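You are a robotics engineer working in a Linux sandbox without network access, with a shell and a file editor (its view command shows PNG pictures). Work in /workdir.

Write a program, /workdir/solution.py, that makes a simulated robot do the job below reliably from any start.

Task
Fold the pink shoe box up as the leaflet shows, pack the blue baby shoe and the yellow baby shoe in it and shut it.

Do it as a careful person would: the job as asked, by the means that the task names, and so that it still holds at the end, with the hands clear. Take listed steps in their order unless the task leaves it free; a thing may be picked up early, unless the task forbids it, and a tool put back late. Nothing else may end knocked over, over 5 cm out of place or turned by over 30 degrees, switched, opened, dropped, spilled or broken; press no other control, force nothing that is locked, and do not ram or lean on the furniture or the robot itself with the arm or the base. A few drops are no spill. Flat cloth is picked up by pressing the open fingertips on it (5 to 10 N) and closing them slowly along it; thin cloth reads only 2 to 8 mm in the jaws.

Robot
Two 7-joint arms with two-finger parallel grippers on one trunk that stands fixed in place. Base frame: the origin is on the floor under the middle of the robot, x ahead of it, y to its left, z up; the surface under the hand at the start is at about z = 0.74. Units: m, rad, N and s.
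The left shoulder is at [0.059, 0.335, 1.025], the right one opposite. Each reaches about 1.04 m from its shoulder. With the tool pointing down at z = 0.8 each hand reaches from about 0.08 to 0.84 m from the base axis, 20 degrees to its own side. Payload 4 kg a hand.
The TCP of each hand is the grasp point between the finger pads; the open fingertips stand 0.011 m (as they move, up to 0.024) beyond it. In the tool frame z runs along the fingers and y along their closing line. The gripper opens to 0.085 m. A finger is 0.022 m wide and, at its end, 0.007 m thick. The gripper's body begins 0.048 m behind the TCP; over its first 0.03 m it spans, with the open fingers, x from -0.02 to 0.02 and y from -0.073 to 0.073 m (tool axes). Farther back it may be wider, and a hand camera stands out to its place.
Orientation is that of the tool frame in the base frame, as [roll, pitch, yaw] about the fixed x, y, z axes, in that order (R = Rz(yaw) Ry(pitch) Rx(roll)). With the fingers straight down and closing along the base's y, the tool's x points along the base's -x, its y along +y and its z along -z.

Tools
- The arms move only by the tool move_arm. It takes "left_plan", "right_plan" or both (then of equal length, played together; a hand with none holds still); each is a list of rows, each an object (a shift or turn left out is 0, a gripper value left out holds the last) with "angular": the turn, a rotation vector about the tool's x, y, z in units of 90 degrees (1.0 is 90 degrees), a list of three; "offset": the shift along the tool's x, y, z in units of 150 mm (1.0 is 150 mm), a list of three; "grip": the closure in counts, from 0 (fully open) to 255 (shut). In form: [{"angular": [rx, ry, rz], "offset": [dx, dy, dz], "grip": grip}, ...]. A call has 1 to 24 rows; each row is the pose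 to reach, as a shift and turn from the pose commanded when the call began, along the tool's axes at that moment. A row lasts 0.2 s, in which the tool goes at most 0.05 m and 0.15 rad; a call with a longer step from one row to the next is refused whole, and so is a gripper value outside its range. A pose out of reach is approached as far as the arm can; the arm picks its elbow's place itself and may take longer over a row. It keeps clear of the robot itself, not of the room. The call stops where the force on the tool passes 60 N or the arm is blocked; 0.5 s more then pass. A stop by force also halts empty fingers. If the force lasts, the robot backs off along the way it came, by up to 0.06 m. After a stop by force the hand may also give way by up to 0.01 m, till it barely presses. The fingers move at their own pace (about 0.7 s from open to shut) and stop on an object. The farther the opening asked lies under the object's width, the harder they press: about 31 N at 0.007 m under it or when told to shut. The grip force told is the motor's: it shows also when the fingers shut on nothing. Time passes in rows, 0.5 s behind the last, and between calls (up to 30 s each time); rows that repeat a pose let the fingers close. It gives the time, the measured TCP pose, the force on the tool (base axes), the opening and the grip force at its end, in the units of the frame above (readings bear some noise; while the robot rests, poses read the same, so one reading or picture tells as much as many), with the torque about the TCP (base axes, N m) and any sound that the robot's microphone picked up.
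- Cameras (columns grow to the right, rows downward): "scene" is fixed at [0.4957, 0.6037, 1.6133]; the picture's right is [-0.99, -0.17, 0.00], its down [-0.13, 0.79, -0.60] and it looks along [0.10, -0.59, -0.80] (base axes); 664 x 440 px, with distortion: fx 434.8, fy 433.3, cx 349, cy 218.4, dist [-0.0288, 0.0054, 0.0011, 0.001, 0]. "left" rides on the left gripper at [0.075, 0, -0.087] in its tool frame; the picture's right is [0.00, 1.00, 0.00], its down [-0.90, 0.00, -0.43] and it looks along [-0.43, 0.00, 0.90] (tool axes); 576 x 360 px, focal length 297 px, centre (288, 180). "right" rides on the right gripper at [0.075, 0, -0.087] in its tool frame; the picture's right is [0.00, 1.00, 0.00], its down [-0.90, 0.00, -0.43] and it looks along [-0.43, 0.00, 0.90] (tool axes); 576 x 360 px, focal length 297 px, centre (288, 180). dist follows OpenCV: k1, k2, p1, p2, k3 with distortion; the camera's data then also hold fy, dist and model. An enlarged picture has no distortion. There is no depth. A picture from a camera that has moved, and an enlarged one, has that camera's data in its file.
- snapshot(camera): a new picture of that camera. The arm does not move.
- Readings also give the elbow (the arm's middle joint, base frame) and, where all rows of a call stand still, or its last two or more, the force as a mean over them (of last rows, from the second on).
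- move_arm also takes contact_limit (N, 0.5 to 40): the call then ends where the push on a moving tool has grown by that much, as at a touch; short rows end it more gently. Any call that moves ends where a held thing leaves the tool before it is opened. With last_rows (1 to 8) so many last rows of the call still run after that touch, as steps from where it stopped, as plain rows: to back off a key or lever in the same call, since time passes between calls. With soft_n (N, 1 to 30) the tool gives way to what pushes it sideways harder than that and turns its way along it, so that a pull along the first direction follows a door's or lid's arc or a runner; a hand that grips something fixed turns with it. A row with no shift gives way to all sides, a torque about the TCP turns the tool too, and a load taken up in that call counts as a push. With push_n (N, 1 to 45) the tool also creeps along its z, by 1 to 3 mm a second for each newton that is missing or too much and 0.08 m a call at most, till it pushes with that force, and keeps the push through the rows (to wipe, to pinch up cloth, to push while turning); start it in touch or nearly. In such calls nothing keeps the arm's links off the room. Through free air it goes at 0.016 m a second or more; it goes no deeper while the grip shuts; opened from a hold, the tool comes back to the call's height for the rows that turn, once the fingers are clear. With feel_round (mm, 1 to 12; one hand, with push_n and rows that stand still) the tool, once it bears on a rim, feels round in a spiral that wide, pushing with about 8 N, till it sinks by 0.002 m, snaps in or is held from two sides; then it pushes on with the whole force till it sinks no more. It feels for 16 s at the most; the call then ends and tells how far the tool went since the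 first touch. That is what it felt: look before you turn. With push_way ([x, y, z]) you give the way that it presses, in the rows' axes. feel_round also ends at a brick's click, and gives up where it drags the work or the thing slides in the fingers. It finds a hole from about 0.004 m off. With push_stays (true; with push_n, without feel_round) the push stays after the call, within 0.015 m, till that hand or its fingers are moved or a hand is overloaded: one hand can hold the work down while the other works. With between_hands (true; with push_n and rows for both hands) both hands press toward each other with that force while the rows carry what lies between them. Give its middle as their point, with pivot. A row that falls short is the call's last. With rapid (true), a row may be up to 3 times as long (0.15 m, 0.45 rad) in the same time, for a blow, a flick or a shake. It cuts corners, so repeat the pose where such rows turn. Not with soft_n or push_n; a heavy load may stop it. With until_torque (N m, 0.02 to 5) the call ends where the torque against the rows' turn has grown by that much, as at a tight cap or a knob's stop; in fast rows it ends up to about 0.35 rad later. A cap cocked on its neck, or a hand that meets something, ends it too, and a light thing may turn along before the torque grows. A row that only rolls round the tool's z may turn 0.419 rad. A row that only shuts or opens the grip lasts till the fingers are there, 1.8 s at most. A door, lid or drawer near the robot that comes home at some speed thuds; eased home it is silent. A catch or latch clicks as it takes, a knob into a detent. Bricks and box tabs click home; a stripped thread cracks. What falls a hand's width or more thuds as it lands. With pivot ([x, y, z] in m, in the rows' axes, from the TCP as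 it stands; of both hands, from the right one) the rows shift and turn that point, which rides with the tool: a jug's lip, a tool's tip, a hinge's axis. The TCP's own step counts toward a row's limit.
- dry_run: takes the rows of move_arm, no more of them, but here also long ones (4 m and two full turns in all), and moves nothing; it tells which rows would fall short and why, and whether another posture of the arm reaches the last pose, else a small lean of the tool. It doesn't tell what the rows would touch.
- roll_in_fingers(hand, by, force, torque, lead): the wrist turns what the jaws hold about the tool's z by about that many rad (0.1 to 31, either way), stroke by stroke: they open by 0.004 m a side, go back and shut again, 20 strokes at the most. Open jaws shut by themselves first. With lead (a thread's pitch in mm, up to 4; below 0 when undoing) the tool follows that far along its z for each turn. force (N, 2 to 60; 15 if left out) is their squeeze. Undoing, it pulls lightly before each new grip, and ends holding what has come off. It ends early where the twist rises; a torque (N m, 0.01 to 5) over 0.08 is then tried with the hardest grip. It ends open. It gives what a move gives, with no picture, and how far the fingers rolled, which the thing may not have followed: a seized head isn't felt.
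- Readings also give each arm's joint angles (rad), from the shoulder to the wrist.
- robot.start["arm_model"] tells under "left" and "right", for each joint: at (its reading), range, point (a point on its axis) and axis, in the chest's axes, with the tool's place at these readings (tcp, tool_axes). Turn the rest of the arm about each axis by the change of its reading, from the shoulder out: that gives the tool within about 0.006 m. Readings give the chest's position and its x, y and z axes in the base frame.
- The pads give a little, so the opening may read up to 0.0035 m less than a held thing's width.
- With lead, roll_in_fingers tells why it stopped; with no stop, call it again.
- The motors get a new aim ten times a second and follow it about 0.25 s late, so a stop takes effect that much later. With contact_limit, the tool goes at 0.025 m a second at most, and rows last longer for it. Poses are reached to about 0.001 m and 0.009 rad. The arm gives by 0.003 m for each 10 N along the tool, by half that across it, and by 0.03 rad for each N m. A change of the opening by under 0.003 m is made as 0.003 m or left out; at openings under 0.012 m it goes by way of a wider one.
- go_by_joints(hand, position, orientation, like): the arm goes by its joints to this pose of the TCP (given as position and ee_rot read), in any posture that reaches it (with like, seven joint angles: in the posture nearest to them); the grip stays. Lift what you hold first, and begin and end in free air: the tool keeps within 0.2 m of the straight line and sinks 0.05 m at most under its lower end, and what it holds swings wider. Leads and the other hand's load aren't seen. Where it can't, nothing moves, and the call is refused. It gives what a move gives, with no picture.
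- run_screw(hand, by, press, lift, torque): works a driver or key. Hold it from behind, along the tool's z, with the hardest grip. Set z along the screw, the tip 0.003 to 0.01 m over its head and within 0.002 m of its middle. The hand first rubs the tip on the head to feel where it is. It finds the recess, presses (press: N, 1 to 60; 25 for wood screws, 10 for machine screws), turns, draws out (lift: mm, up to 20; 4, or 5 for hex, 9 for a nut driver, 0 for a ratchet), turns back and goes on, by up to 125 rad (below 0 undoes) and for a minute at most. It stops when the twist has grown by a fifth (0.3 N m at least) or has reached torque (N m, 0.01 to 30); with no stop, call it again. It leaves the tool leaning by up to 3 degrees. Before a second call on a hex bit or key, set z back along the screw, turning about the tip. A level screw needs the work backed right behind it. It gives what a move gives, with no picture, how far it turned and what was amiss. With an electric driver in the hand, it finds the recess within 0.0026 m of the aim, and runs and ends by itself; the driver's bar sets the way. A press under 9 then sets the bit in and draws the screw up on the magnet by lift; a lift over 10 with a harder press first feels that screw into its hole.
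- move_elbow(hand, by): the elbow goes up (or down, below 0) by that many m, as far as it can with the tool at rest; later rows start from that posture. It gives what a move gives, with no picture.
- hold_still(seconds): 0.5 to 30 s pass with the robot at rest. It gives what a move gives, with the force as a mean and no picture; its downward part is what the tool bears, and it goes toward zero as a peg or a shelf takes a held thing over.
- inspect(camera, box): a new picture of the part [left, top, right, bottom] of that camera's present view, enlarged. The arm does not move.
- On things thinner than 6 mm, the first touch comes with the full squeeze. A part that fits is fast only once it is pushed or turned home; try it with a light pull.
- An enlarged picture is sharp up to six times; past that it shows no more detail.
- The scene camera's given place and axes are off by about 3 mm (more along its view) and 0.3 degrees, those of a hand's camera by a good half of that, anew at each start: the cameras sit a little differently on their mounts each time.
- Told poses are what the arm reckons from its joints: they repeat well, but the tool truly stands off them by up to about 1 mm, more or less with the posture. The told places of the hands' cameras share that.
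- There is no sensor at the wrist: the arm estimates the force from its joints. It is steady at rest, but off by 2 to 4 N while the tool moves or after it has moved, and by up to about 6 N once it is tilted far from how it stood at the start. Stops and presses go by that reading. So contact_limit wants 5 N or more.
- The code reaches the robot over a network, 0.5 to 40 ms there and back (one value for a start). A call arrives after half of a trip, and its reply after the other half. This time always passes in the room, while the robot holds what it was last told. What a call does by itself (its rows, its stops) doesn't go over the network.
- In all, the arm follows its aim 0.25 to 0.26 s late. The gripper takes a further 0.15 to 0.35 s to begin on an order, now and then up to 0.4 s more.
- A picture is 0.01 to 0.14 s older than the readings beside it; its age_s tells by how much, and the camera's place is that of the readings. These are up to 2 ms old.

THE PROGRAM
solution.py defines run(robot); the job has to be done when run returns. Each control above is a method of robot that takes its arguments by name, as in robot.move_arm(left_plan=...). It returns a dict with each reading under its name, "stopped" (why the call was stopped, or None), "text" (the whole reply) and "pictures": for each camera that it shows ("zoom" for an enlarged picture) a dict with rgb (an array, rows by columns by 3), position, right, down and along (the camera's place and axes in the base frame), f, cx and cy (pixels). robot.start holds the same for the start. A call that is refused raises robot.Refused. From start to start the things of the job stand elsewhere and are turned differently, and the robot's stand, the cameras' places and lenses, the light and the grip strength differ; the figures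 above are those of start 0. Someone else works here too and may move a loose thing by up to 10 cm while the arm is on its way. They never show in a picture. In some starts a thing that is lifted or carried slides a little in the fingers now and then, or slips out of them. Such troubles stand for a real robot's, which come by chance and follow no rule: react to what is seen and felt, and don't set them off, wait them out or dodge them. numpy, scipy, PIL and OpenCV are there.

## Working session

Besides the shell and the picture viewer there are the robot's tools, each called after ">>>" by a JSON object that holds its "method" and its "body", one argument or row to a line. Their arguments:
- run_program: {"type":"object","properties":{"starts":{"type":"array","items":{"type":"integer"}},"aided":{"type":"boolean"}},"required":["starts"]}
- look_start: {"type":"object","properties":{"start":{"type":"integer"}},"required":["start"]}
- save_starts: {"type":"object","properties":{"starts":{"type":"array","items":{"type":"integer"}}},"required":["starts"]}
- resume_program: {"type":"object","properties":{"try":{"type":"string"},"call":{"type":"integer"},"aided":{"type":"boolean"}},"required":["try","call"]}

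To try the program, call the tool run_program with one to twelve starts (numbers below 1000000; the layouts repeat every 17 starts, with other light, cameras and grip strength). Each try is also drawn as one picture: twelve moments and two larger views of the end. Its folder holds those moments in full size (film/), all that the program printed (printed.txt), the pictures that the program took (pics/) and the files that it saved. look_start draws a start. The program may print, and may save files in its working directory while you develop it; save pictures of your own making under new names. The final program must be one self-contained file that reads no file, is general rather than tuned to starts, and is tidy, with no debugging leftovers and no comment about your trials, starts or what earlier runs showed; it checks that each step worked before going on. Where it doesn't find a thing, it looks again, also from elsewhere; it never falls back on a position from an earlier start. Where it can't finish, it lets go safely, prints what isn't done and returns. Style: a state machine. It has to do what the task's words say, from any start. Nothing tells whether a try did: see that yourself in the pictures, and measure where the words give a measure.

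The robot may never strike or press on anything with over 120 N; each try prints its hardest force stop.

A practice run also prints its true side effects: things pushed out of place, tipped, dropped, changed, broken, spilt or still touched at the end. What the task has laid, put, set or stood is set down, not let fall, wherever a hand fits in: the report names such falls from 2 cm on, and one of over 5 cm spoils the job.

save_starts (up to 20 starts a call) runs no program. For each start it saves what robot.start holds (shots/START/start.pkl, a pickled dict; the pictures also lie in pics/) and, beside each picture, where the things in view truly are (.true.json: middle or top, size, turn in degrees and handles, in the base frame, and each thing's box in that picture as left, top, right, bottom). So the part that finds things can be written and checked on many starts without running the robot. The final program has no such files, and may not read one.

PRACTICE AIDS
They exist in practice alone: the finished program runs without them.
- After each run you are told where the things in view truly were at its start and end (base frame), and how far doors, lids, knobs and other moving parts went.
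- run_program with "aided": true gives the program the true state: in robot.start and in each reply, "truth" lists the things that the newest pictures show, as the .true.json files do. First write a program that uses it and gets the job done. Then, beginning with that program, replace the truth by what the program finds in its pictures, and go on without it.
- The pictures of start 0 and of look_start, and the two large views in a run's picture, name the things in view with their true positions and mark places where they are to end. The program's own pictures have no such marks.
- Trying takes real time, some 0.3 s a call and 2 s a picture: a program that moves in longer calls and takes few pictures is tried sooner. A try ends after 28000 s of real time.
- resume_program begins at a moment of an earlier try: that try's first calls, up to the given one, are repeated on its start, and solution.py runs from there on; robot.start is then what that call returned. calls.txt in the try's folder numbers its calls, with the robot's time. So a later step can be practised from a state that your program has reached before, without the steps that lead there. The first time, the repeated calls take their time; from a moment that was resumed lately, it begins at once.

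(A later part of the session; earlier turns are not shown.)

```bash
cd /workdir; for d in runs/026*; do echo $d; grep -v ' tip ' $d/printed.txt | head -12 | cut -c1-200; done
```

```text
runs/026_start0
[545.  -53.9 740. ] 38.68800141247069
locate left [388.6 -20.4] 0.3  | box [0.389, -0.02, 0.742] -90.0 tilt 0 n 5
goal [385. -20. 740.]
locate left [389.  -19.4] -0.5 Lback_ear=-12 Lfront_ear=-12 Lside=85 Rback_ear=-12 Rfront_ear=-12 Rside=85 | box [0.389, -0.019, 0.741] -91.0 tilt 0 n 25
locate left [390.  -19.4] -0.5 Lback_ear=-12 Lfront_ear=-12 Lside=85 Rback_ear=84 Rfront_ear=83 Rside=83 | box [0.39, -0.019, 0.742] -91.0 tilt 0 n 38
locate left [391.  -19.2] -0.6 Lfront_ear=83 Lside=83 Rfront_ear=83 Rside=83 | box [0.391, -0.019, 0.742] -91.0 tilt 0 n 51
hook n 60 front_wall=19 inner_wall=20 wall_top=54 | box [0.394, -0.017, 0.741] -92.0 tilt 0
up n 63 front_wall=74 inner_wall=19 wall_top=84 | box [0.394, -0.017, 0.741] -92.0 tilt 0
   TEXT 67 ['stopped in row 5 (left hand): the held thing left the tool; the commanded pose is now the measured one']
pinch n 71 front_wall=90 inner_wall=110 wall_top=70 | box [0.393, -0.017, 0.741] -91.0 tilt 0
   TEXT 74 ['heard: click, click']
press n 75 front_wall=90 inner_wall=89 wall_top=90 | box [0.391, -0.018, 0.741] -91.0 tilt 0
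runs/026_start15
[440.8  15.4 740. ] -8.29218270352307
locate left [387.   15.2] 0.0  | box [0.387, 0.015, 0.742] -90.0 tilt 0 n 5
goal [385.   15.4 740. ]
locate left [388.   15.8] -0.7 Lback_ear=-12 Lfront_ear=-12 Lside=85 Rback_ear=-12 Rfront_ear=-12 Rside=85 | box [0.388, 0.016, 0.741] -90.0 tilt 0 n 25
locate left [388.4  15.6] -0.3 Lback_ear=-12 Lfront_ear=-12 Lside=85 Rback_ear=84 Rfront_ear=84 Rside=84 | box [0.388, 0.016, 0.742] -90.0 tilt 0 n 38
locate left [389.5  16.4] -0.4 Lfront_ear=83 Lside=84 Rfront_ear=84 Rside=84 | box [0.389, 0.016, 0.742] -90.0 tilt 0 n 51
hook n 60 front_wall=19 inner_wall=27 wall_top=49 | box [0.392, 0.018, 0.741] -91.0 tilt 0
up n 63 front_wall=74 inner_wall=26 wall_top=79 | box [0.392, 0.018, 0.741] -91.0 tilt 0
   TEXT 67 ['stopped in row 5 (left hand): the held thing left the tool; the commanded pose is now the measured one']
pinch n 71 front_wall=90 inner_wall=111 wall_top=69 | box [0.39, 0.019, 0.741] -91.0 tilt 0
press n 75 front_wall=90 inner_wall=108 wall_top=70 | box [0.389, 0.023, 0.741] -90.0 tilt 0
press n 77 front_wall=90 inner_wall=109 wall_top=69 | box [0.389, 0.023, 0.741] -90.0 tilt 0
```

```bash
cd /workdir && ls && ls my runs && cat my/lib.py
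```

```text
my
pics
runs
shots
solution.py
start0
my:
blank.png
e1.py
e2.py
e3.py
e4.py
e5.py
e6.py
geo.py
hand.png
leaf.png
lib.py
mk.sh
rect.py
replica.py
rr.py
scenes0.png
scenes1.png
scenes2.png
steps.py
summ.py
t.png
tile.py

runs:
002_start6
003_start15
004_start15
005_start15
006_start15
007_start15
008_start15
009_start15
010_start15
011_start15
012_start15
013_start15
014_start15
015_start15
016_start15
017_start15
018_start15
019_start15
020_start15
021_start0
021_start15
022_start15
023_start15
024_start15
025_start15
026_start0
026_start15
import re
import numpy as np
from scipy.spatial.transform import Rotation as Rot
from PIL import Image
np.set_printoptions(precision=1,suppress=True,linewidth=200)
MM=1e-3
SIGN={'left':1,'right':-1}; OTHER={'left':'right','right':'left'}
def sin(a): return np.sin(np.radians(a))
def cos(a): return np.cos(np.radians(a))
def rv(v): return Rot.from_rotvec(v).as_matrix()
def rz(a): return rv([0,0,np.radians(a)])
def logR(R): return Rot.from_matrix(R).as_rotvec()
def reach(gap): return 24-56.93+np.sqrt(57.15**2-(gap/2-5)**2)
def axes(q):
    return rv(np.radians([-q[5],q[4],0]))@rz(q[3])@np.diag([1.,-1,-1])
def tcp(q):
    R=axes(q); return (q[:3]-R[:,2]*reach(q[6]))*MM,R
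class Box:
    def __init__(s,o,yaw): s.o=np.array(o,float); s.yaw=yaw; s.R=rz(yaw)
    def P(s,p): return s.o+s.R@np.asarray(p,float)
    def inv(s,p): return s.R.T@(np.asarray(p)-s.o)
    def q(s,h,tip,cam=180,lean=(0,0),gap=0):
        """pose written for the left hand; mirrored for the right"""
        g=SIGN[h]; l=s.R@[lean[0],g*lean[1],0]
        return np.array([*s.P([tip[0],g*tip[1],tip[2]]),180+g*(cam-180)+s.yaw,l[0],l[1],gap])
class Bot:
    def __init__(s,robot):
        s.r=robot; s.last=robot.start; s.q={}; s.cmd={}; s.pics=dict(robot.start.get('pictures',{}))
        if 'left_position' not in s.last: s.wait(0.5)
        if 'scene' not in s.pics: s.look()
        for h in SIGN: s.sync(h,s.last[h+'_grip_width']*1000)
    def meas(s,h):
        return np.array(s.last[h+'_position']),Rot.from_euler('xyz',s.last[h+'_ee_rot']).as_matrix()
    def force(s,h): return np.array(s.last[h+'_force'])
    def tip(s,h):
        p,R=s.meas(h); return p/MM+R[:,2]*reach(min(85,s.last[h+'_grip_width']*1000))
    def sync(s,h,gap=None):
        p,R=s.cmd[h]=s.meas(h)
        gap=min(85,s.q[h][6] if gap is None else gap)
        up=-R[:,2]; a=np.degrees(np.arccos(np.clip(up[2],-1,1))); l=up[:2]/max(1e-9,np.hypot(*up[:2]))*a
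        x=rv(np.radians([-l[1],l[0],0])).T@R[:,0]; c=np.degrees(np.arctan2(x[1],x[0]))
        mid=s.q[h][3] if h in s.q else 180+SIGN[h]*125
        s.q[h]=np.array([*(p/MM+R[:,2]*reach(gap)),mid+(c-mid+180)%360-180,*l,gap])
    def rows(s,plans,step,turn,hold):
        rows={h:[] for h in plans}; cur={h:s.q[h] for h in plans}
        for i in range(max(len(v) for v in plans.values())):
            n=1; to={h:v[min(i,len(v)-1)] for h,v in plans.items()}
            for h in plans:
                d=to[h]-cur[h]; ang=np.hypot(d[3],np.hypot(d[4],d[5]))*1.1
                n=max(n,np.ceil((np.linalg.norm(d[:3])+0.42*np.hypot(d[4],d[5]))/step-1e-6),np.ceil(ang/turn-1e-6))
            for h in plans:
                rows[h]+=[cur[h]+(to[h]-cur[h])*k/n for k in range(1,int(n)+1)]
            cur=to
        return {h:v+[v[-1]]*hold for h,v in rows.items()}
    def move(s,plans,step=40,turn=8,hold=0,**kw):
        rows=s.rows(plans,step,turn,hold)
        while len(next(iter(rows.values()))):
            args=dict(kw)
            if step>48 or turn>8.5: args['rapid']=True
            for h in rows:
                p0,R0=s.cmd[h]; out=[]
                for q in rows[h][:24]:
                    p,R=tcp(q)
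                    out.append(dict(offset=(R0.T@(p-p0)/0.15).tolist(),angular=(logR(R0.T@R)/(np.pi/2)).tolist(),grip=int(np.clip(round(255-3*q[6]),0,255))))
                args[h+'_plan']=out
            s.last=s.r.move_arm(**args)
            for h in rows: s.q[h]=rows[h][:24][-1]; s.cmd[h]=tcp(s.q[h])
            extra=[l for l in s.last['text'].split('\n') if not l.startswith(('stops so far','time','left_','right_','chest','left joints','right joints'))]
            if extra: print('   TEXT',s.r._n,extra)
            s.log()
            if s.last['stopped']:
                wanted=dict(s.q)
                for h in SIGN: s.sync(h)
                if 'left the tool' not in s.last['stopped']: return False
                k=int(re.search(r'stopped in row (\d+)',s.last['text']).group(1))-1
                rows=s.rows({h:rows[h][k:] if h in rows else [wanted[h]] for h in SIGN},max(step,20),turn,0)
            elif 'out of reach' in s.last['text']:
                for h in rows: s.sync(h)
                return False
            else: rows={h:v[24:] for h,v in rows.items()}
        return True
    def travel(s,goals,z,step=40):
        plans={}
        for h,q in goals.items():
            a=s.q[h].copy(); a[2]=max(a[2],z); b=q.copy(); b[2]=max(b[2],z); plans[h]=[a,b,q]
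        for v in plans.values(): v[1:1]=[v[0]]; v.insert(-1,v[-2])
        return s.move(plans,step=70,turn=20)
    def log(s):
        with open('log.txt','a') as f:
            for h in SIGN:
                if h+'_elbow' in s.last: print(s.r._n,s.last['time'],h[0],'q',s.q[h],'F',s.force(h),'el',np.array(s.last[h+'_elbow'])*1000,'j',np.degrees(s.last[h+'_joint angles']).round().astype(int),file=f)
    def elbow(s,h,by=0.2):
        if 'left_elbow' in s.last:
            s.last=s.r.move_elbow(hand=h,by=by); s.log()
    def wait(s,t): s.last=s.r.hold_still(seconds=t)
    def look(s,cam='scene'):
        r=s.r.snapshot(camera=cam); s.pics[cam]=r['pictures'][cam]; return r
SKIP=['back ear']
def things(r):
    return {x['name'].replace('pink shoe box ','').replace('pink shoe box','box'):x for x in r['truth']}
def angles(r,skip=None):
    T=things(r)
    return ' '.join(f"{n.replace('left ','L').replace('right ','R').replace(' ','_')}={t['now']:.0f}" for n,t in sorted(T.items()) if 'now' in t and abs(t['now'])>0.9 and not any(k in n for k in SKIP))+(f" | box {T['box']['centre']} {T['box']['yaw']} tilt {T['box']['tilt']}" if 'box' in T else '')
def truebox(r):
    T=things(r); c=np.array(T['box']['centre'])*1000; ds=[]
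    for n,key,u,v in [('back wall','pivot',74.1,0),('front wall','pivot',-74.1,0),('left side','pivot',0,96.5),('right side','pivot',0,-96.5),('box','centre',0,0)]:
        if n in T: ds.append((u,v,*(np.array(T[n][key][:2])*1000)))
    if 'lid' in T and abs(T['back wall']['now'])<1 and abs(T['lid']['now'])<1: ds.append((196.2,0,*(np.array(T['lid']['centre'][:2])*1000)))
    ds=np.array(ds); A=ds[:,:2]; B=ds[:,2:]
    a=A-A.mean(0); b=B-B.mean(0)
    yaw=np.degrees(np.arctan2((a[:,0]*b[:,1]-a[:,1]*b[:,0]).sum(),(a*b).sum())) if len(ds)>1 else (T['box']['yaw']+180)%180-90
    return Box([*(B.mean(0)-rz(yaw)[:2,:2]@A.mean(0)),740],yaw)
def zoom(bot,cam,p,half,name=None):
    pic=bot.pics[cam]
    d=p*MM-pic['position']; z=d@pic['along']
    x=pic['cx']+pic['f']*(d@pic['right'])/z; y=pic['cy']+pic['f']*(d@pic['down'])/z
    H,W=pic['rgb'].shape[:2]; a=half*MM*pic['f']/z; b=a*H/W
    r=bot.r.inspect(camera=cam,box=[int(max(0,x-a)),int(max(0,y-b)),int(min(W,x+a)),int(min(H,y+b))])
    if name: Image.fromarray(r['pictures']['zoom']['rgb']).save(name+'.png')
    return r
def rep(b,B,h,tag=''):
    print(tag,h[0],'tip',B.inv(b.tip(h)),'cmd',B.inv(b.q[h][:3]),'F',B.R.T@b.force(h),'w',round(b.last[h+'_grip_width']*1000,1),'n',b.r._n,'t',b.last['time'])
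def ang(b,cam,tag=''):
    r=b.look(cam); Image.fromarray(r['pictures'][cam]['rgb']).save(f'{b.r._n:03d}_{tag}.png'); print(tag,'n',b.r._n,angles(r)); return r
def locate(b):
    for cam in ('left','right','scene'):
        r=b.look(cam); T=things(r)
        if sum(n in T for n in ('box','back wall','front wall','left side','right side'))>=3: break
    B=truebox(r); print('locate',cam,B.o[:2],round(B.yaw,1),angles(r),'n',b.r._n); return B
```

```bash
cd /workdir && cat my/steps.py && cat my/e6.py && cat my/mk.sh
```

```text
def hold(b,B,h,u,v,cam=180,lean=(0,10),z=100,w=-9):
    b.travel({h:B.q(h,(u,v,12),cam,lean)},B.o[2]+z)
    b.move({h:[B.q(h,(u,v,w),cam,lean)]},step=7)
def fold_over(b,B,h,u,hinge,width,top,dwell=5):
    def edge(v,w,lean): return B.q(h,(u,hinge+v+10.6*cos(lean),w-10.6*sin(lean)),270,(0,lean))
    def at(th,r,off,lean): return edge(r*cos(th)+off*sin(th),1.5+r*sin(th)-off*cos(th),lean)
    r=width-9
    b.travel({h:edge(width+8,10,0)},B.o[2]+100)
    b.move({h:[edge(width+8,-0.5,0),edge(r,-0.5,0)]+[at(th,r,1.5-2*min(1,th/10)+0.3,0) for th in range(5,61,5)]},step=6)
    b.move({h:[at(55,width+4.5,4,0),edge(width+6,25,12),edge(width+6,10.5,25),edge(width-8,10.5,25),at(40,r,1.5,35)]},step=12)
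    over=[at(th,r,1.5,min(35,35-(th-110)*0.35)) for th in list(range(50,top-5,12))+[top]]
    b.move({h:over},step=12)
    b.wait(dwell); rep(b,B,h,'over')
    b.move({h:over[-2:3:-2]+[at(75,r,6,35)]},step=25)
def side(b,B,h): fold_over(b,B,h,-25,96.5,53.5,153)
def wing(b,B,h): fold_over(b,B,h,218,91.8,45.2,165)
def ear(b,B,h,end,sd=89,last=150,r=45,gap=7,z=20):
    # the ear lies loosely between the jaws, which turn about its crease
    up=np.array([0,cos(sd),sin(sd)]); inw=np.array([0,-sin(sd),cos(sd)]); out=np.array([end,0,0.])
    o=np.array([end*70.7,96.5,1.5])
    def at(ph,gap,z=z,push=0): return B.q(h,o+(out*cos(ph)+inw*sin(ph))*r+up*z+inw*push,270+end*(90-ph),(0,90-sd),gap)
    b.travel({h:at(-8,44)},B.o[2]+75)
    b.move({h:[at(-6,gap)]*4+[at(ph,gap) for ph in np.linspace(0,last,11)]},step=50,turn=20,hold=1)
    b.wait(3.5); rep(b,B,h,'ear')
    b.move({h:[at(ph,gap,push=p) for ph,p in ((135,0),(120,1),(105,2),(92,2),(92,2))]+[at(90,24,push=2)]*4+[at(90,24,75)]},step=50,turn=20)
def square(b,B,goal):
    n=int(max(abs(B.yaw-goal.yaw)/3,np.linalg.norm(B.o-goal.o)/15))+1
    way=[Box(B.o+(goal.o-B.o)*k/n,B.yaw+(goal.yaw-B.yaw)*k/n) for k in range(n+1)]
    def at(X,h,out,w=-0.3): return X.q(h,(0,160.6+out,w),270,(0,0),70)
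    b.travel({h:at(B,h,9,15) for h in SIGN},B.o[2]+100)
    b.move({h:[at(B,h,9),at(B,h,-4)] for h in SIGN},step=6,hold=1)
    for h in SIGN: rep(b,B,h,'squeeze')
    b.move({h:[at(X,h,-4) for X in way]+[at(goal,h,-4),at(goal,h,-1),at(goal,h,5),at(goal,h,5,20),at(goal,h,5,120)] for h in SIGN})
def seat(b,B,h,v=32):
    o=OTHER[h]
    def pinch(gap,w=21): return B.q(h,(-70,v+3,w),270,(0,20),gap)
    b.move({o:[B.q(o,(35,27,30),360,(28,0)),B.q(o,(60,40,90),360,(28,0))],h:[B.q(h,(-69.5,v,21),270,(0,0),12)]},hold=1)
    b.move({o:[B.q(o,(20,110,100),450,(10,28)),B.q(o,(-69,110,100),450,(0,28)),B.q(o,(-69,62,72),450,(0,28))],h:[pinch(12)]},step=60,turn=18)
    for w in (52,44):
        b.move({o:[B.q(o,(-69,62,w),450,(0,28))]},step=5,hold=1); rep(b,B,o,'press'); ang(b,h,'press')
    b.move({h:[pinch(0)]},hold=3); rep(b,B,h,'pinch'); ang(b,h,'pinch')
    b.move({o:[B.q(o,(-69,66,70),450,(0,28)),B.q(o,(-69,110,120),450,(0,28))],h:[pinch(30)]*2+[B.q(h,(-70,v+20,100),270,(0,20),30)]},step=20)
def dirn(a): return np.array([-cos(a),sin(a)])
def chain(a1,psi,s):
    return np.array([-74.1,1.5])+53.1*dirn(a1)+7*dirn(min(a1+82,a1+(psi-a1)*0.85))+(s-7)*dirn(psi)+1.5*dirn(psi-90)
def hook_front(b,B,h,v=32,pre=6):
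    o=OTHER[h]; held=b.q[o].copy(); brace=held.copy(); brace[:3]+=B.R@[-6,0,0]
    def face(p): return B.q(h,(p[0]-10.6,v,p[1]),180)
    def edge(a,f,lead,d): return face(chain(a,a+f,57.6)+lead*dirn(a+180)+[1,-d])
    b.travel({h:face((-195,10))},B.o[2]+90)
    b.move({h:[face((-195,-0.3)),face((-184.7,-0.3)),face((-184.7+pre,-0.3))],o:[held,held,brace]},step=5)
    b.move({h:[face(chain(0,f,55)+[p-2.5,-0.5]) for f,p in ((8,7),(16,9),(24,10),(32,10),(40,9))],o:[brace]},step=4)
    b.move({h:[face((-190,28)),face((-191,0.5))],o:[held]},step=10)
    b.move({h:[face((-177,0.5)),edge(5,18,7,8),edge(10,28,6,8),edge(16,40,5,8)],o:[brace]},step=5)
    b.move({h:[edge(22,54,4,9),edge(26,64,4,12)],o:[brace,held]},step=5)
    rep(b,B,h,'hook'); ang(b,o,'hook')
def roll_front(b,B,h,v=32,s=45,top=80):
    def face(p): return B.q(h,(p[0]-10.6,v,p[1]),180)
    def at(a,f): return face(chain(a,a+f,s)+2*dirn(a+180)+[1,0])
    b.move({h:[at(a,f) for a,f in ((32,76),(40,85),(50,91))]},step=6)
    b.move({h:[at(a,f) for a,f in ((60,95),(70,98),(top,100))]},step=6)
    rep(b,B,h,'up'); ang(b,OTHER[h],'up')
    def pose(p,gap): return B.q(h,(p[0]-gap/2,v,p[1]),270,(0,0),gap)
    p=chain(top,top+100,s)+[0,-2.5]
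    b.move({h:[pose(p,0)]})
    b.move({h:[pose(p,g) for g in np.linspace(8,p[0]+104,8)]},step=5)
    def down(a,psi,out):
        p=np.array([-74.1,1.5])+53.1*dirn(a)+7*dirn(a+70)+37*dirn(psi)+1.5*dirn(psi-90)+2.5*dirn(psi+90)
        return pose(p,p[0]-out)
    for way in ([(top,188,-104),(top,198,-102),(top,208,-96)],[(82,215,-84),(85,225,-80),(87,235,-78)],[(88,245,-77),(89,255,-76)]):
        b.move({h:[down(*x) for x in way]},step=5)
        rep(b,B,h,'down')
    b.move({h:[B.q(h,(-69,v,19),270,(0,0),0)]},step=6,hold=4)
    rep(b,B,h,'pinch'); ang(b,OTHER[h],'pinch')
REPLICA=dict(o=(545,-54),yaw=39)
VIEW=dict(views=[(200,35)],centre=(-50,130,50),scale=0.9)
def run(robot):
    b=Bot(robot); B=truebox(robot.start); print(B.o,B.yaw); SKIP.clear()
    G=Box([min(385,B.o[0]-15),np.clip(B.o[1],-20,20),740],0); square(b,B,G)
    B=locate(b); print('goal',G.o)
    for h in ('left','right'):
        o=OTHER[h]
        b.travel({h:B.q(h,(-25,170,100),270),o:B.q(o,(30,35,100),180,(0,10))},840)
        hold(b,B,o,30,35)
        side(b,B,h)
    for h in ('right','left'):
        o=OTHER[h]
        b.travel({k:B.q(k,(-20,160,110),250,(0,3),44*(k==h)) for k in SIGN},830); B=locate(b)
        b.travel({h:B.q(h,(-110,110,90),180,(0,3),44),o:B.q(o,(205,60,90),360,(8,10))},830)
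        hold(b,B,o,205,60,360,(8,10),z=0,w=-5)
        for end in (-1,1): ear(b,B,h,end)
    SKIP.append('back ear')
    h='left';o='right'
    b.travel({h:B.q(h,(-195,90,120),180),o:B.q(o,(25,90,120),360,(28,0))},860); B=locate(b); SKIP.extend(['ear','side'])
    hold(b,B,o,26,27,360,(28,0),z=60,w=-11)
    hook_front(b,B,h); roll_front(b,B,h); seat(b,B,h)
    for h in ('left','right'):
        o=OTHER[h]
        b.travel({k:B.q(k,(100,160,130),250) for k in SIGN},860); B=locate(b)
        b.travel({h:B.q(h,(218,160,100),270),o:B.q(o,(158,40,100),180,(0,10))},840)
        hold(b,B,o,158,40)
        wing(b,B,h)
    b.travel({k:B.q(k,(100,160,150),250) for k in SIGN},860); B=locate(b)
#!/bin/bash
cd /workdir; cat my/lib.py "$@" > solution.py
```

```bash
cd /workdir && cat my/replica.py && cat my/rr.py
```

```text
"""Offline stand-in for the robot (my own rough model), for checking paths and clearances."""
import numpy as np, mujoco, cv2, pickle, sys
from scipy.spatial.transform import Rotation as Rot
from scipy.spatial import ConvexHull
from PIL import Image
def reach(gap): return 24-56.93+np.sqrt(57.15**2-(gap/2-5)**2)
def mir(P): return [(u,-v) for u,v in P]
def sym(P): return P+mir(P)
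EAR=[(70.7,99.3),(130.7,99.3),(130.7,137.5),(111,147.8),(70.7,147.8)]
WING=[(134,91.8),(136,101),(142,110),(152,119),(167,128),(183,137),(242,137),(259,91.8)]
SIDE=[(-70.7,96.5),(70.7,96.5),(70.7,150),(-70.7,150)]
FE=[(-u,v) for u,v in EAR]
PAN=[('box',None,(0,0),None,sym([(-74.1,96.5),(74.1,96.5)]),0),
('left side','box',(0,96.5),(1,0,0),SIDE,141),('right side','box',(0,-96.5),(-1,0,0),mir(SIDE),141),
('left back ear','left side',(70.7,123),(0,-1,0),EAR,49),('right back ear','right side',(70.7,-123),(0,-1,0),mir(EAR),49),
('left front ear','left side',(-70.7,123),(0,1,0),FE,49),('right front ear','right side',(-70.7,-123),(0,1,0),mir(FE),49),
('front wall','box',(-74.1,0),(0,1,0),sym([(-74.1,97.8),(-127.2,97.8)]),195),
('wall top','front wall',(-127.2,0),(0,1,0),sym([(-127.2,94),(-134.1,94)]),188),
('inner wall','wall top',(-134.1,0),(0,1,0),sym([(-134.1,94),(-184.7,91)]),188),
('back wall','box',(74.1,0),(0,-1,0),sym([(74.1,97.2),(127.1,97.2)]),195),
('lid','back wall',(127.1,0),(0,-1,0),sym([(127.1,92),(265.1,92)]),185),
('left lid wing','lid',(196,91.8),(1,0,0),WING,125),('right lid wing','lid',(196,-91.8),(-1,0,0),mir(WING),125),
('lid flap','lid',(265.1,0),(0,-1,0),sym([(265.1,88),(309.6,82)]),176)]
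def S(a): return ' '.join('%.6g'%x for x in np.ravel(a))
def build(o,yaw,shoes):
    assets=[]
    def mesh(n,V): assets.append(f'<mesh name="{n}" vertex="{S(np.array(V)*1e-3)}"/>')
    def body(name,pp):
        n,par,piv,ax,out,L=[p for p in PAN if p[0]==name][0]
        mesh(n,[(u-piv[0],v-piv[1],w) for u,v in out for w in (-1.5,1.5)])
        j=f'<joint name="{n}" axis="{S(ax)}" stiffness="1" damping="{L*1e-5}" armature="2e-5"/>' if par else '<freejoint/>'
        pos=S(np.array([piv[0]-pp[0],piv[1]-pp[1],0])*1e-3) if par else S(np.array([o[0],o[1],741.5])*1e-3)
        return f'<body name="{n}" pos="{pos}" euler="0 0 {0 if par else yaw}">{j}<geom name="{n}" type="mesh" mesh="{n}" density="170" friction="0.45" rgba="0.9 0.55 0.65 1"/>'+''.join(body(p[0],piv) for p in PAN if p[1]==n)+'</body>'
    box=body('box',(0,0)); hands='';act=''
    for s,t in ((1,'p'),(-1,'m')):
        mesh('pad'+t,[(x*10.6,s*y,z) for x in (-1,1) for y,z in ((0,0),(4.5,0),(7.2,-3),(7.2,-37.5),(0,-37.5))])
        mesh('back'+t,[(x*7.5,s*y,z) for x in (-1,1) for y,z in ((6,-5),(11,-5),(13,-10),(13,-40),(6,-40))])
        mesh('knuck'+t,[(x*13.5,s*y,z) for x in (-1,1) for y,z in ((1,-38),(13,-36),(31,-43),(33,-53),(1,-50))])
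    for i,h in enumerate(('left','right')):
        G=lambda n,a,c='0.25 0.25 0.28 1': f'<geom name="{h} {n}" {a} contype="{2<<i}" conaffinity="1" priority="1" friction="0.8" mass="0.01" rgba="{c}"/>'
        B=lambda n,lo,hi: G(n,f'type="box" pos="{S((np.array(lo)+hi)/2e3)}" size="{S((np.array(hi)-lo)/2e3)}"')
        f=''
        for s,t in ((1,'p'),(-1,'m')):
            f+=f'<body name="{h}f{t}" gravcomp="1"><joint name="{h}y{t}" type="slide" axis="0 {s} 0" armature="0.3" damping="40"/><joint name="{h}z{t}" type="slide" axis="0 0 1" armature="0.3" damping="100"/>'+G('pad'+t,f'type="mesh" mesh="pad{t}"','0.6 0.6 0.65 1')+G('back'+t,f'type="mesh" mesh="back{t}"')+G('knuck'+t,f'type="mesh" mesh="knuck{t}"')+'</body>'
            f+=G('outer'+t,'type="box" size="0.015 0.006 0.03" pos="0 0.01 0" euler="10 0 0"')+G('inner'+t,'type="box" size="0.0195 0.006 0.033" pos="0 0.01 0" euler="10 0 0"')
            act+=f'<position name="{h}y{t}" joint="{h}y{t}" kp="9000" forcerange="-31 31"/><position name="{h}z{t}" joint="{h}z{t}" kp="30000"/>'
        js=''.join(f'<joint name="{h}t{k}" type="slide" axis="{S(np.eye(3)[k])}" armature="1" damping="60"/>' for k in range(3))+''.join(f'<joint name="{h}r{k}" axis="{S(np.eye(3)[k])}" armature="0.02" damping="2"/>' for k in range(3))
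        act+=''.join(f'<position name="{h}t{k}" joint="{h}t{k}" kp="{(1300,1300,2300)[k]}"/>' for k in range(3))+''.join(f'<position name="{h}r{k}" joint="{h}r{k}" kp="60"/>' for k in range(3))
        hands+=f'<body name="{h}0" gravcomp="1">{js}<inertial pos="0 0 0" mass="0.1" diaginertia="1e-3 1e-3 1e-3"/><body name="{h}" euler="180 0 0" gravcomp="1">'+B('palm',(-20,-38,-103),(20,38,-48))+G('base','type="cylinder" size="0.04 0.11" pos="0 0 -0.213"','0.85 0.85 0.85 1')+B('pod',(-57,-18,-120),(-30,18,-85))+B('cam',(66,-14,-115),(98,14,-84))+B('module',(30,-45,-167),(80,45,-140))+f+'</body></body>'
    sh=''.join(f'<body name="shoe{k}" pos="{x/1e3} {y/1e3} 0.7555" euler="0 0 {a}"><freejoint/><geom name="shoe{k}" type="box" size="0.0525 0.022 0.0155" mass="0.03" rgba="{c} 1"/></body>' for k,((x,y,a),c) in enumerate(zip(shoes,('0.3 0.5 0.9','0.9 0.8 0.2'))))
    lf=Rot.from_euler('z',yaw,degrees=True).apply([0.37+0.078,0,0.134])+[o[0]/1e3,o[1]/1e3,0.74]
    xml=f'''<mujoco><option timestep="0.001" integrator="implicitfast" cone="elliptic" impratio="5"><flag midphase="disable" multiccd="enable"/></option>
    <default><geom solref="0.004 1" solimp="0.95 0.99 0.0005"/></default><asset>{''.join(assets)}</asset><worldbody>
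    <geom name="table" type="plane" pos="0 0 0.74" size="2 2 0.1" friction="0.5"/>
    <body pos="{S(lf)}" euler="0 0 {yaw}"><geom name="leaflet" type="box" size="0.002 0.21 0.155" euler="0 30 0" rgba="0.9 0.9 0.85 1"/></body>{box}{hands}{sh}</worldbody><actuator>{act}</actuator></mujoco>'''
    return mujoco.MjModel.from_xml_string(xml)
class Replica:
    class Refused(Exception): pass
    def __init__(s,o=(441,15),yaw=0,shoes=(),sets=None,ratio=0.6,My=1.0):
        s.m=m=build(o,yaw,shoes); s.d=d=mujoco.MjData(m); s._n=0; s.o=np.array([o[0],o[1],740])/1e3; s.yaw=yaw; s.ratio=ratio; s.My=My
        s.names=[p[0] for p in PAN[1:]]; s.L=np.array([p[5] for p in PAN[1:]])*1e-3
        s.j=np.array([m.joint(n).id for n in s.names]); s.a=m.jnt_qposadr[s.j]
        s.rest=np.zeros(len(s.j)); s.mx=np.zeros(len(s.j)); s.latched=False; s.frames=[]; s.nextf=0; s.every=None; s.views=[(200,30)]
        for n,a in (sets or {}).items():
            for k,nn in enumerate(s.names):
                if nn.endswith(n): s.rest[k]=a; s.mx[k]=a/ratio; d.qpos[s.a[k]]=np.radians(a)
        s.cmd={}; s.gap={}; s.gaim={}; s.eul={}; s.seen={}
        for h,y in (('left',0.2),('right',-0.2)):
            s.cmd[h]=(np.array([0.45,y,1.0]),np.diag([-1.,1,-1])); s.gap[h]=s.gaim[h]=85.; s.eul[h]=np.array([0,0,np.pi])
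            s.aim(h,*s.cmd[h])
        for i in range(m.nu): d.qpos[m.jnt_qposadr[m.actuator_trnid[i,0]]]=d.ctrl[i]
        s.hg={h:[g for g in range(m.ngeom) if (m.geom(g).name or '').startswith(h+' ') and m.geom_contype[g]>1] for h in s.cmd}
        s.crease(); mujoco.mj_forward(m,d); s.start=s.read(True); s.start['pictures']={'scene':None}
    def aim(s,h,p,R):
        m,d=s.m,s.d
        e=Rot.from_matrix(R@np.diag([1,-1,-1])).as_euler('XYZ'); e[2]=s.eul[h][2]+(e[2]-s.eul[h][2]+np.pi)%(2*np.pi)-np.pi; s.eul[h]=e
        i=m.actuator(h+'t0').id; d.ctrl[i:i+3]=p; d.ctrl[i+3:i+6]=e
        s.gap[h]+=np.clip(s.gaim[h]-s.gap[h],-1.2,1.2); g=s.gap[h]
        ga=max(0,(d.joint(h+'yp').qpos[0]+d.joint(h+'ym').qpos[0])*1e3) if d.time>0 else g; z=reach(min(ga,85)); k=ga/85
        for sg,t in ((1,'p'),(-1,'m')):
            d.actuator(h+'y'+t).ctrl=g/2e3; d.actuator(h+'z'+t).ctrl=z/1e3
            for n,A,Bv in (('outer',(ga/2+26,z-48),(60+8*np.sin(k*np.pi/2),-62-26*k)),('inner',(ga/2+7,z-44),(13,-78))):
                A=np.array(A);Bv=np.array(Bv); gm=m.geom(f'{h} {n}{t}'); c=(A+Bv)/2e3; gm.pos=[0,sg*c[0],c[1]]
                a=np.arctan2(-sg*(A-Bv)[0],(A-Bv)[1]); gm.quat=[np.cos(a/2),np.sin(a/2),0,0]; gm.size[2]=np.linalg.norm(A-Bv)/2e3+0.004
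    def crease(s):
        th=np.degrees(s.d.qpos[s.a]); s.mx=np.maximum(s.mx,np.abs(th))
        e=8.7+(1.04-s.ratio)*np.maximum(0,s.mx-8.7)
        s.rest=np.clip(s.rest,th-e,th+9)
        lim=th-np.maximum(8.7,(1-s.ratio)*s.mx); s.rest+=np.maximum(0,lim-s.rest)*0.01/3
        s.m.jnt_stiffness[s.j]=s.My*s.L/np.radians(e); s.m.qpos_spring[s.a]=np.radians(s.rest)
        k=[s.names.index(n) for n in ('front wall','wall top','inner wall')]
        if not s.latched and abs(th[k].sum()-270)<4 and abs(th[k[0]]-90)<5: s.latched=True; print('   [click]')
        if s.latched: s.m.jnt_stiffness[s.j[k]]=8; s.m.qpos_spring[s.a[k]]=np.pi/2
    def run(s,T,path=None):
        m,d=s.m,s.d; N=int(round(T/0.01))
        for i in range(N):
            for h in s.cmd:
                if path and h in path:
                    (p0,R0),(p1,R1),w=path[h]; k=(i+1)/N; s.aim(h,p0+(p1-p0)*k,R0@Rot.from_rotvec(w*k).as_matrix())
                elif s.gap[h]!=s.gaim[h] or i==0: s.aim(h,*s.cmd[h])
            s.crease(); mujoco.mj_step(m,d,10)
            if i%5==0: s.watch()
            if s.every and d.time>=s.nextf: s.nextf=d.time+s.every; s.shot()
        dm=min((mujoco.mj_geomDistance(m,d,a,b,0.04,None),a,b) for a in s.hg['left'] for b in s.hg['right'] if np.linalg.norm(d.geom_xpos[a]-d.geom_xpos[b])<m.geom_rbound[a]+m.geom_rbound[b]+0.04) if any(np.linalg.norm(d.geom_xpos[a]-d.geom_xpos[b])<m.geom_rbound[a]+m.geom_rbound[b]+0.04 for a in s.hg['left'] for b in s.hg['right']) else (1,0,0)
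        if dm[0]<0.03:
            k='NEAR '+m.geom(dm[1]).name+'/'+m.geom(dm[2]).name; s.seen[k]=min(s.seen.get(k,99),dm[0]*1e3)
    def watch(s):
        m,d=s.m,s.d; f=np.zeros(6); tot={}
        for i in range(d.ncon):
            a,b=d.contact.geom[i]
            if m.geom_contype[a]>1 or m.geom_contype[b]>1:
                if m.geom_contype[a]<=1: a,b=b,a
                mujoco.mj_contactForce(m,d,i,f); k=m.geom(a).name.replace('left ','L').replace('right ','R')+'>'+m.geom(b).name; tot[k]=tot.get(k,0)+f[0]
        for k,v in tot.items(): s.seen[k]=max(s.seen.get(k,0),v)
    def read(s,truth=False):
        m,d=s.m,s.d; r={'stopped':None,'text':'time:','time':round(d.time,1),'pictures':{}}
        for h in s.cmd:
            r[h+'_position']=d.body(h).xpos.copy(); r[h+'_ee_rot']=Rot.from_matrix(d.body(h).xmat.reshape(3,3)).as_euler('xyz')
            i=m.actuator(h+'t0').id; r[h+'_force']=-d.actuator_force[i:i+3].copy(); r[h+'_grip_width']=max(0,d.joint(h+'yp').qpos[0]+d.joint(h+'ym').qpos[0])
        if truth:
            R=d.body('box').xmat.reshape(3,3)
            r['truth']=[dict(name='pink shoe box',centre=np.round(d.body('box').xpos,3).tolist(),yaw=round(np.degrees(np.arctan2(R[1,0],R[0,0]))-90,1),tilt=round(np.degrees(np.arccos(min(1,R[2,2])))))]
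            for n,a in zip(s.names,s.a): r['truth'].append(dict(name='pink shoe box '+n,now=np.degrees(d.qpos[a]),pivot=d.body(n).xpos.copy(),centre=d.geom(n).xpos.copy()))
        return r
    def done(s):
        s._n+=1
        if s.seen and s.verbose: print('     .',s._n,' '.join(f'{k}:{v:.0f}' for k,v in s.seen.items() if s.verbose>1 or 'pad' not in k or 'leaf' in k or 'shoe' in k or v>35)) if (s.verbose>1 or any('pad' not in k or 'leaf' in k or 'shoe' in k or v>35 for k,v in s.seen.items())) else None
        s.seen={}
    verbose=1
    def move_arm(s,left_plan=None,right_plan=None,**kw):
        plans={h:p for h,p in (('left',left_plan),('right',right_plan)) if p}; base=dict(s.cmd)
        for i in range(len(next(iter(plans.values())))):
            path={}
            for h,p in plans.items():
                p0,R0=base[h]; new=(p0+R0@np.array(p[i]['offset'])*0.15,R0@Rot.from_rotvec(np.array(p[i]['angular'])*np.pi/2).as_matrix())
                w=Rot.from_matrix(s.cmd[h][1].T@new[1]).as_rotvec()
                if max(np.linalg.norm(new[0]-s.cmd[h][0])/0.05,np.linalg.norm(w)/0.15)>(3 if kw.get('rapid') else 1): raise s.Refused('step')
                path[h]=(s.cmd[h],new,w); s.cmd[h]=new; s.gaim[h]=85-p[i]['grip']/3 if p[i]['grip']<255 else -7
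            s.run(0.2,path)
        s.run(0.5); s.done(); return s.read()
    def hold_still(s,seconds): s.run(seconds); s.done(); return s.read()
    def snapshot(s,camera):
        s._n+=1; r=s.read(True); r['pictures']={camera:{'rgb':np.zeros((4,4,3),'u1')}}; s.shot(); return r
    def shot(s):
        for az,el in s.views: s.frames.append(s.draw(az,el))
    scale=1.25; centre=(30,0,70)
    def draw(s,az,el,W=400,H=300):
        m,d=s.m,s.d; az=np.radians(az+s.yaw); el=np.radians(el)
        z=np.array([np.cos(az)*np.cos(el),np.sin(az)*np.cos(el),np.sin(el)]); x=np.array([-np.sin(az),np.cos(az),0]); C=np.array([x,-np.cross(z,x),z])
        c0=s.o+Rot.from_euler('z',s.yaw,degrees=True).apply(s.centre)/1e3
        im=np.full((H,W,3),(70,110,90),'u1'); zb=np.full((H,W),-1e9)
        for g in range(1,m.ngeom):
            t=m.geom_type[g]; sz=m.geom_size[g]
            if m.geom(g).name=='leaflet' and np.cos(az-np.radians(s.yaw))>0.3: continue
            if t==7: k=m.geom_dataid[g]; V=m.mesh_vert[m.mesh_vertadr[k]:m.mesh_vertadr[k]+m.mesh_vertnum[k]]
            elif t==6: V=np.array([(a,b,c) for a in (-1,1) for b in (-1,1) for c in (-1,1)])*sz
            else: V=np.array([(sz[0]*np.cos(a),sz[0]*np.sin(a),c*sz[1]) for a in np.arange(10)*0.628 for c in (-1,1)])
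            P=((V@d.geom_xmat[g].reshape(3,3).T+d.geom_xpos[g]-c0)@C.T)*1e3*s.scale+[W/2,H/2,0]
            hull=ConvexHull(P)
            for f,eq in zip(hull.simplices,hull.equations):
                if eq[2]<1e-3: continue
                T=P[f]; lo=np.clip(np.floor(T[:,:2].min(0)).astype(int),0,[W,H]); hi=np.clip(np.ceil(T[:,:2].max(0)).astype(int)+1,0,[W,H])
                if (hi<=lo).any(): continue
                mk=np.zeros((hi[1]-lo[1],hi[0]-lo[0]),'u1'); cv2.fillConvexPoly(mk,np.round((T[:,:2]-lo)*16).astype('i4'),1,8,4)
                yy,xx=np.mgrid[lo[1]:hi[1],lo[0]:hi[0]]; zz=np.clip(-(eq[0]*xx+eq[1]*yy+eq[3])/eq[2],T[:,2].min(),T[:,2].max())
                sl=np.s_[lo[1]:hi[1],lo[0]:hi[0]]; ok=(mk>0)&(zz>zb[sl]); zb[sl][ok]=zz[ok]
                im[sl][ok]=m.geom_rgba[g,:3]*255*np.clip(0.6+0.4*(eq[:3]@[0.5,-0.6,0.62]),0.25,1)
        e=cv2.morphologyEx(np.clip(zb,-1e4,1e4).astype('f4'),cv2.MORPH_GRADIENT,np.ones((2,2)))>8; im[e]=im[e]//3
        cv2.putText(im,f'{s._n} {d.time:.1f}s',(3,13),0,0.45,(255,255,0),1); return im
    def save(s,name='/workdir/my/t.png',cols=4,sel=None):
        F=s.frames if sel is None else s.frames[sel]
        if not F: return
        F=F+[F[0]*0]*(-len(F)%cols); Image.fromarray(np.vstack([np.hstack(F[i:i+cols]) for i in range(0,len(F),cols)])).save(name)
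import sys,os,time; sys.path.insert(0,'/workdir/my')
from replica import Replica
os.makedirs('/tmp/rr',exist_ok=True)
src=''.join(open('/workdir/'+f).read() for f in ['my/lib.py','my/steps.py']+sys.argv[1:2])
os.chdir('/tmp/rr'); G={}; exec(compile(src,'x','exec'),G); G['zoom']=lambda b,*a,**k:b.look()
r=Replica(**G.get('REPLICA',{}))
for k,v in G.get('VIEW',{}).items(): setattr(r,k,v)
t=time.time()
try: G['run'](r)
finally: r.save(); print('real',round(time.time()-t),'sim',round(r.d.time))
```

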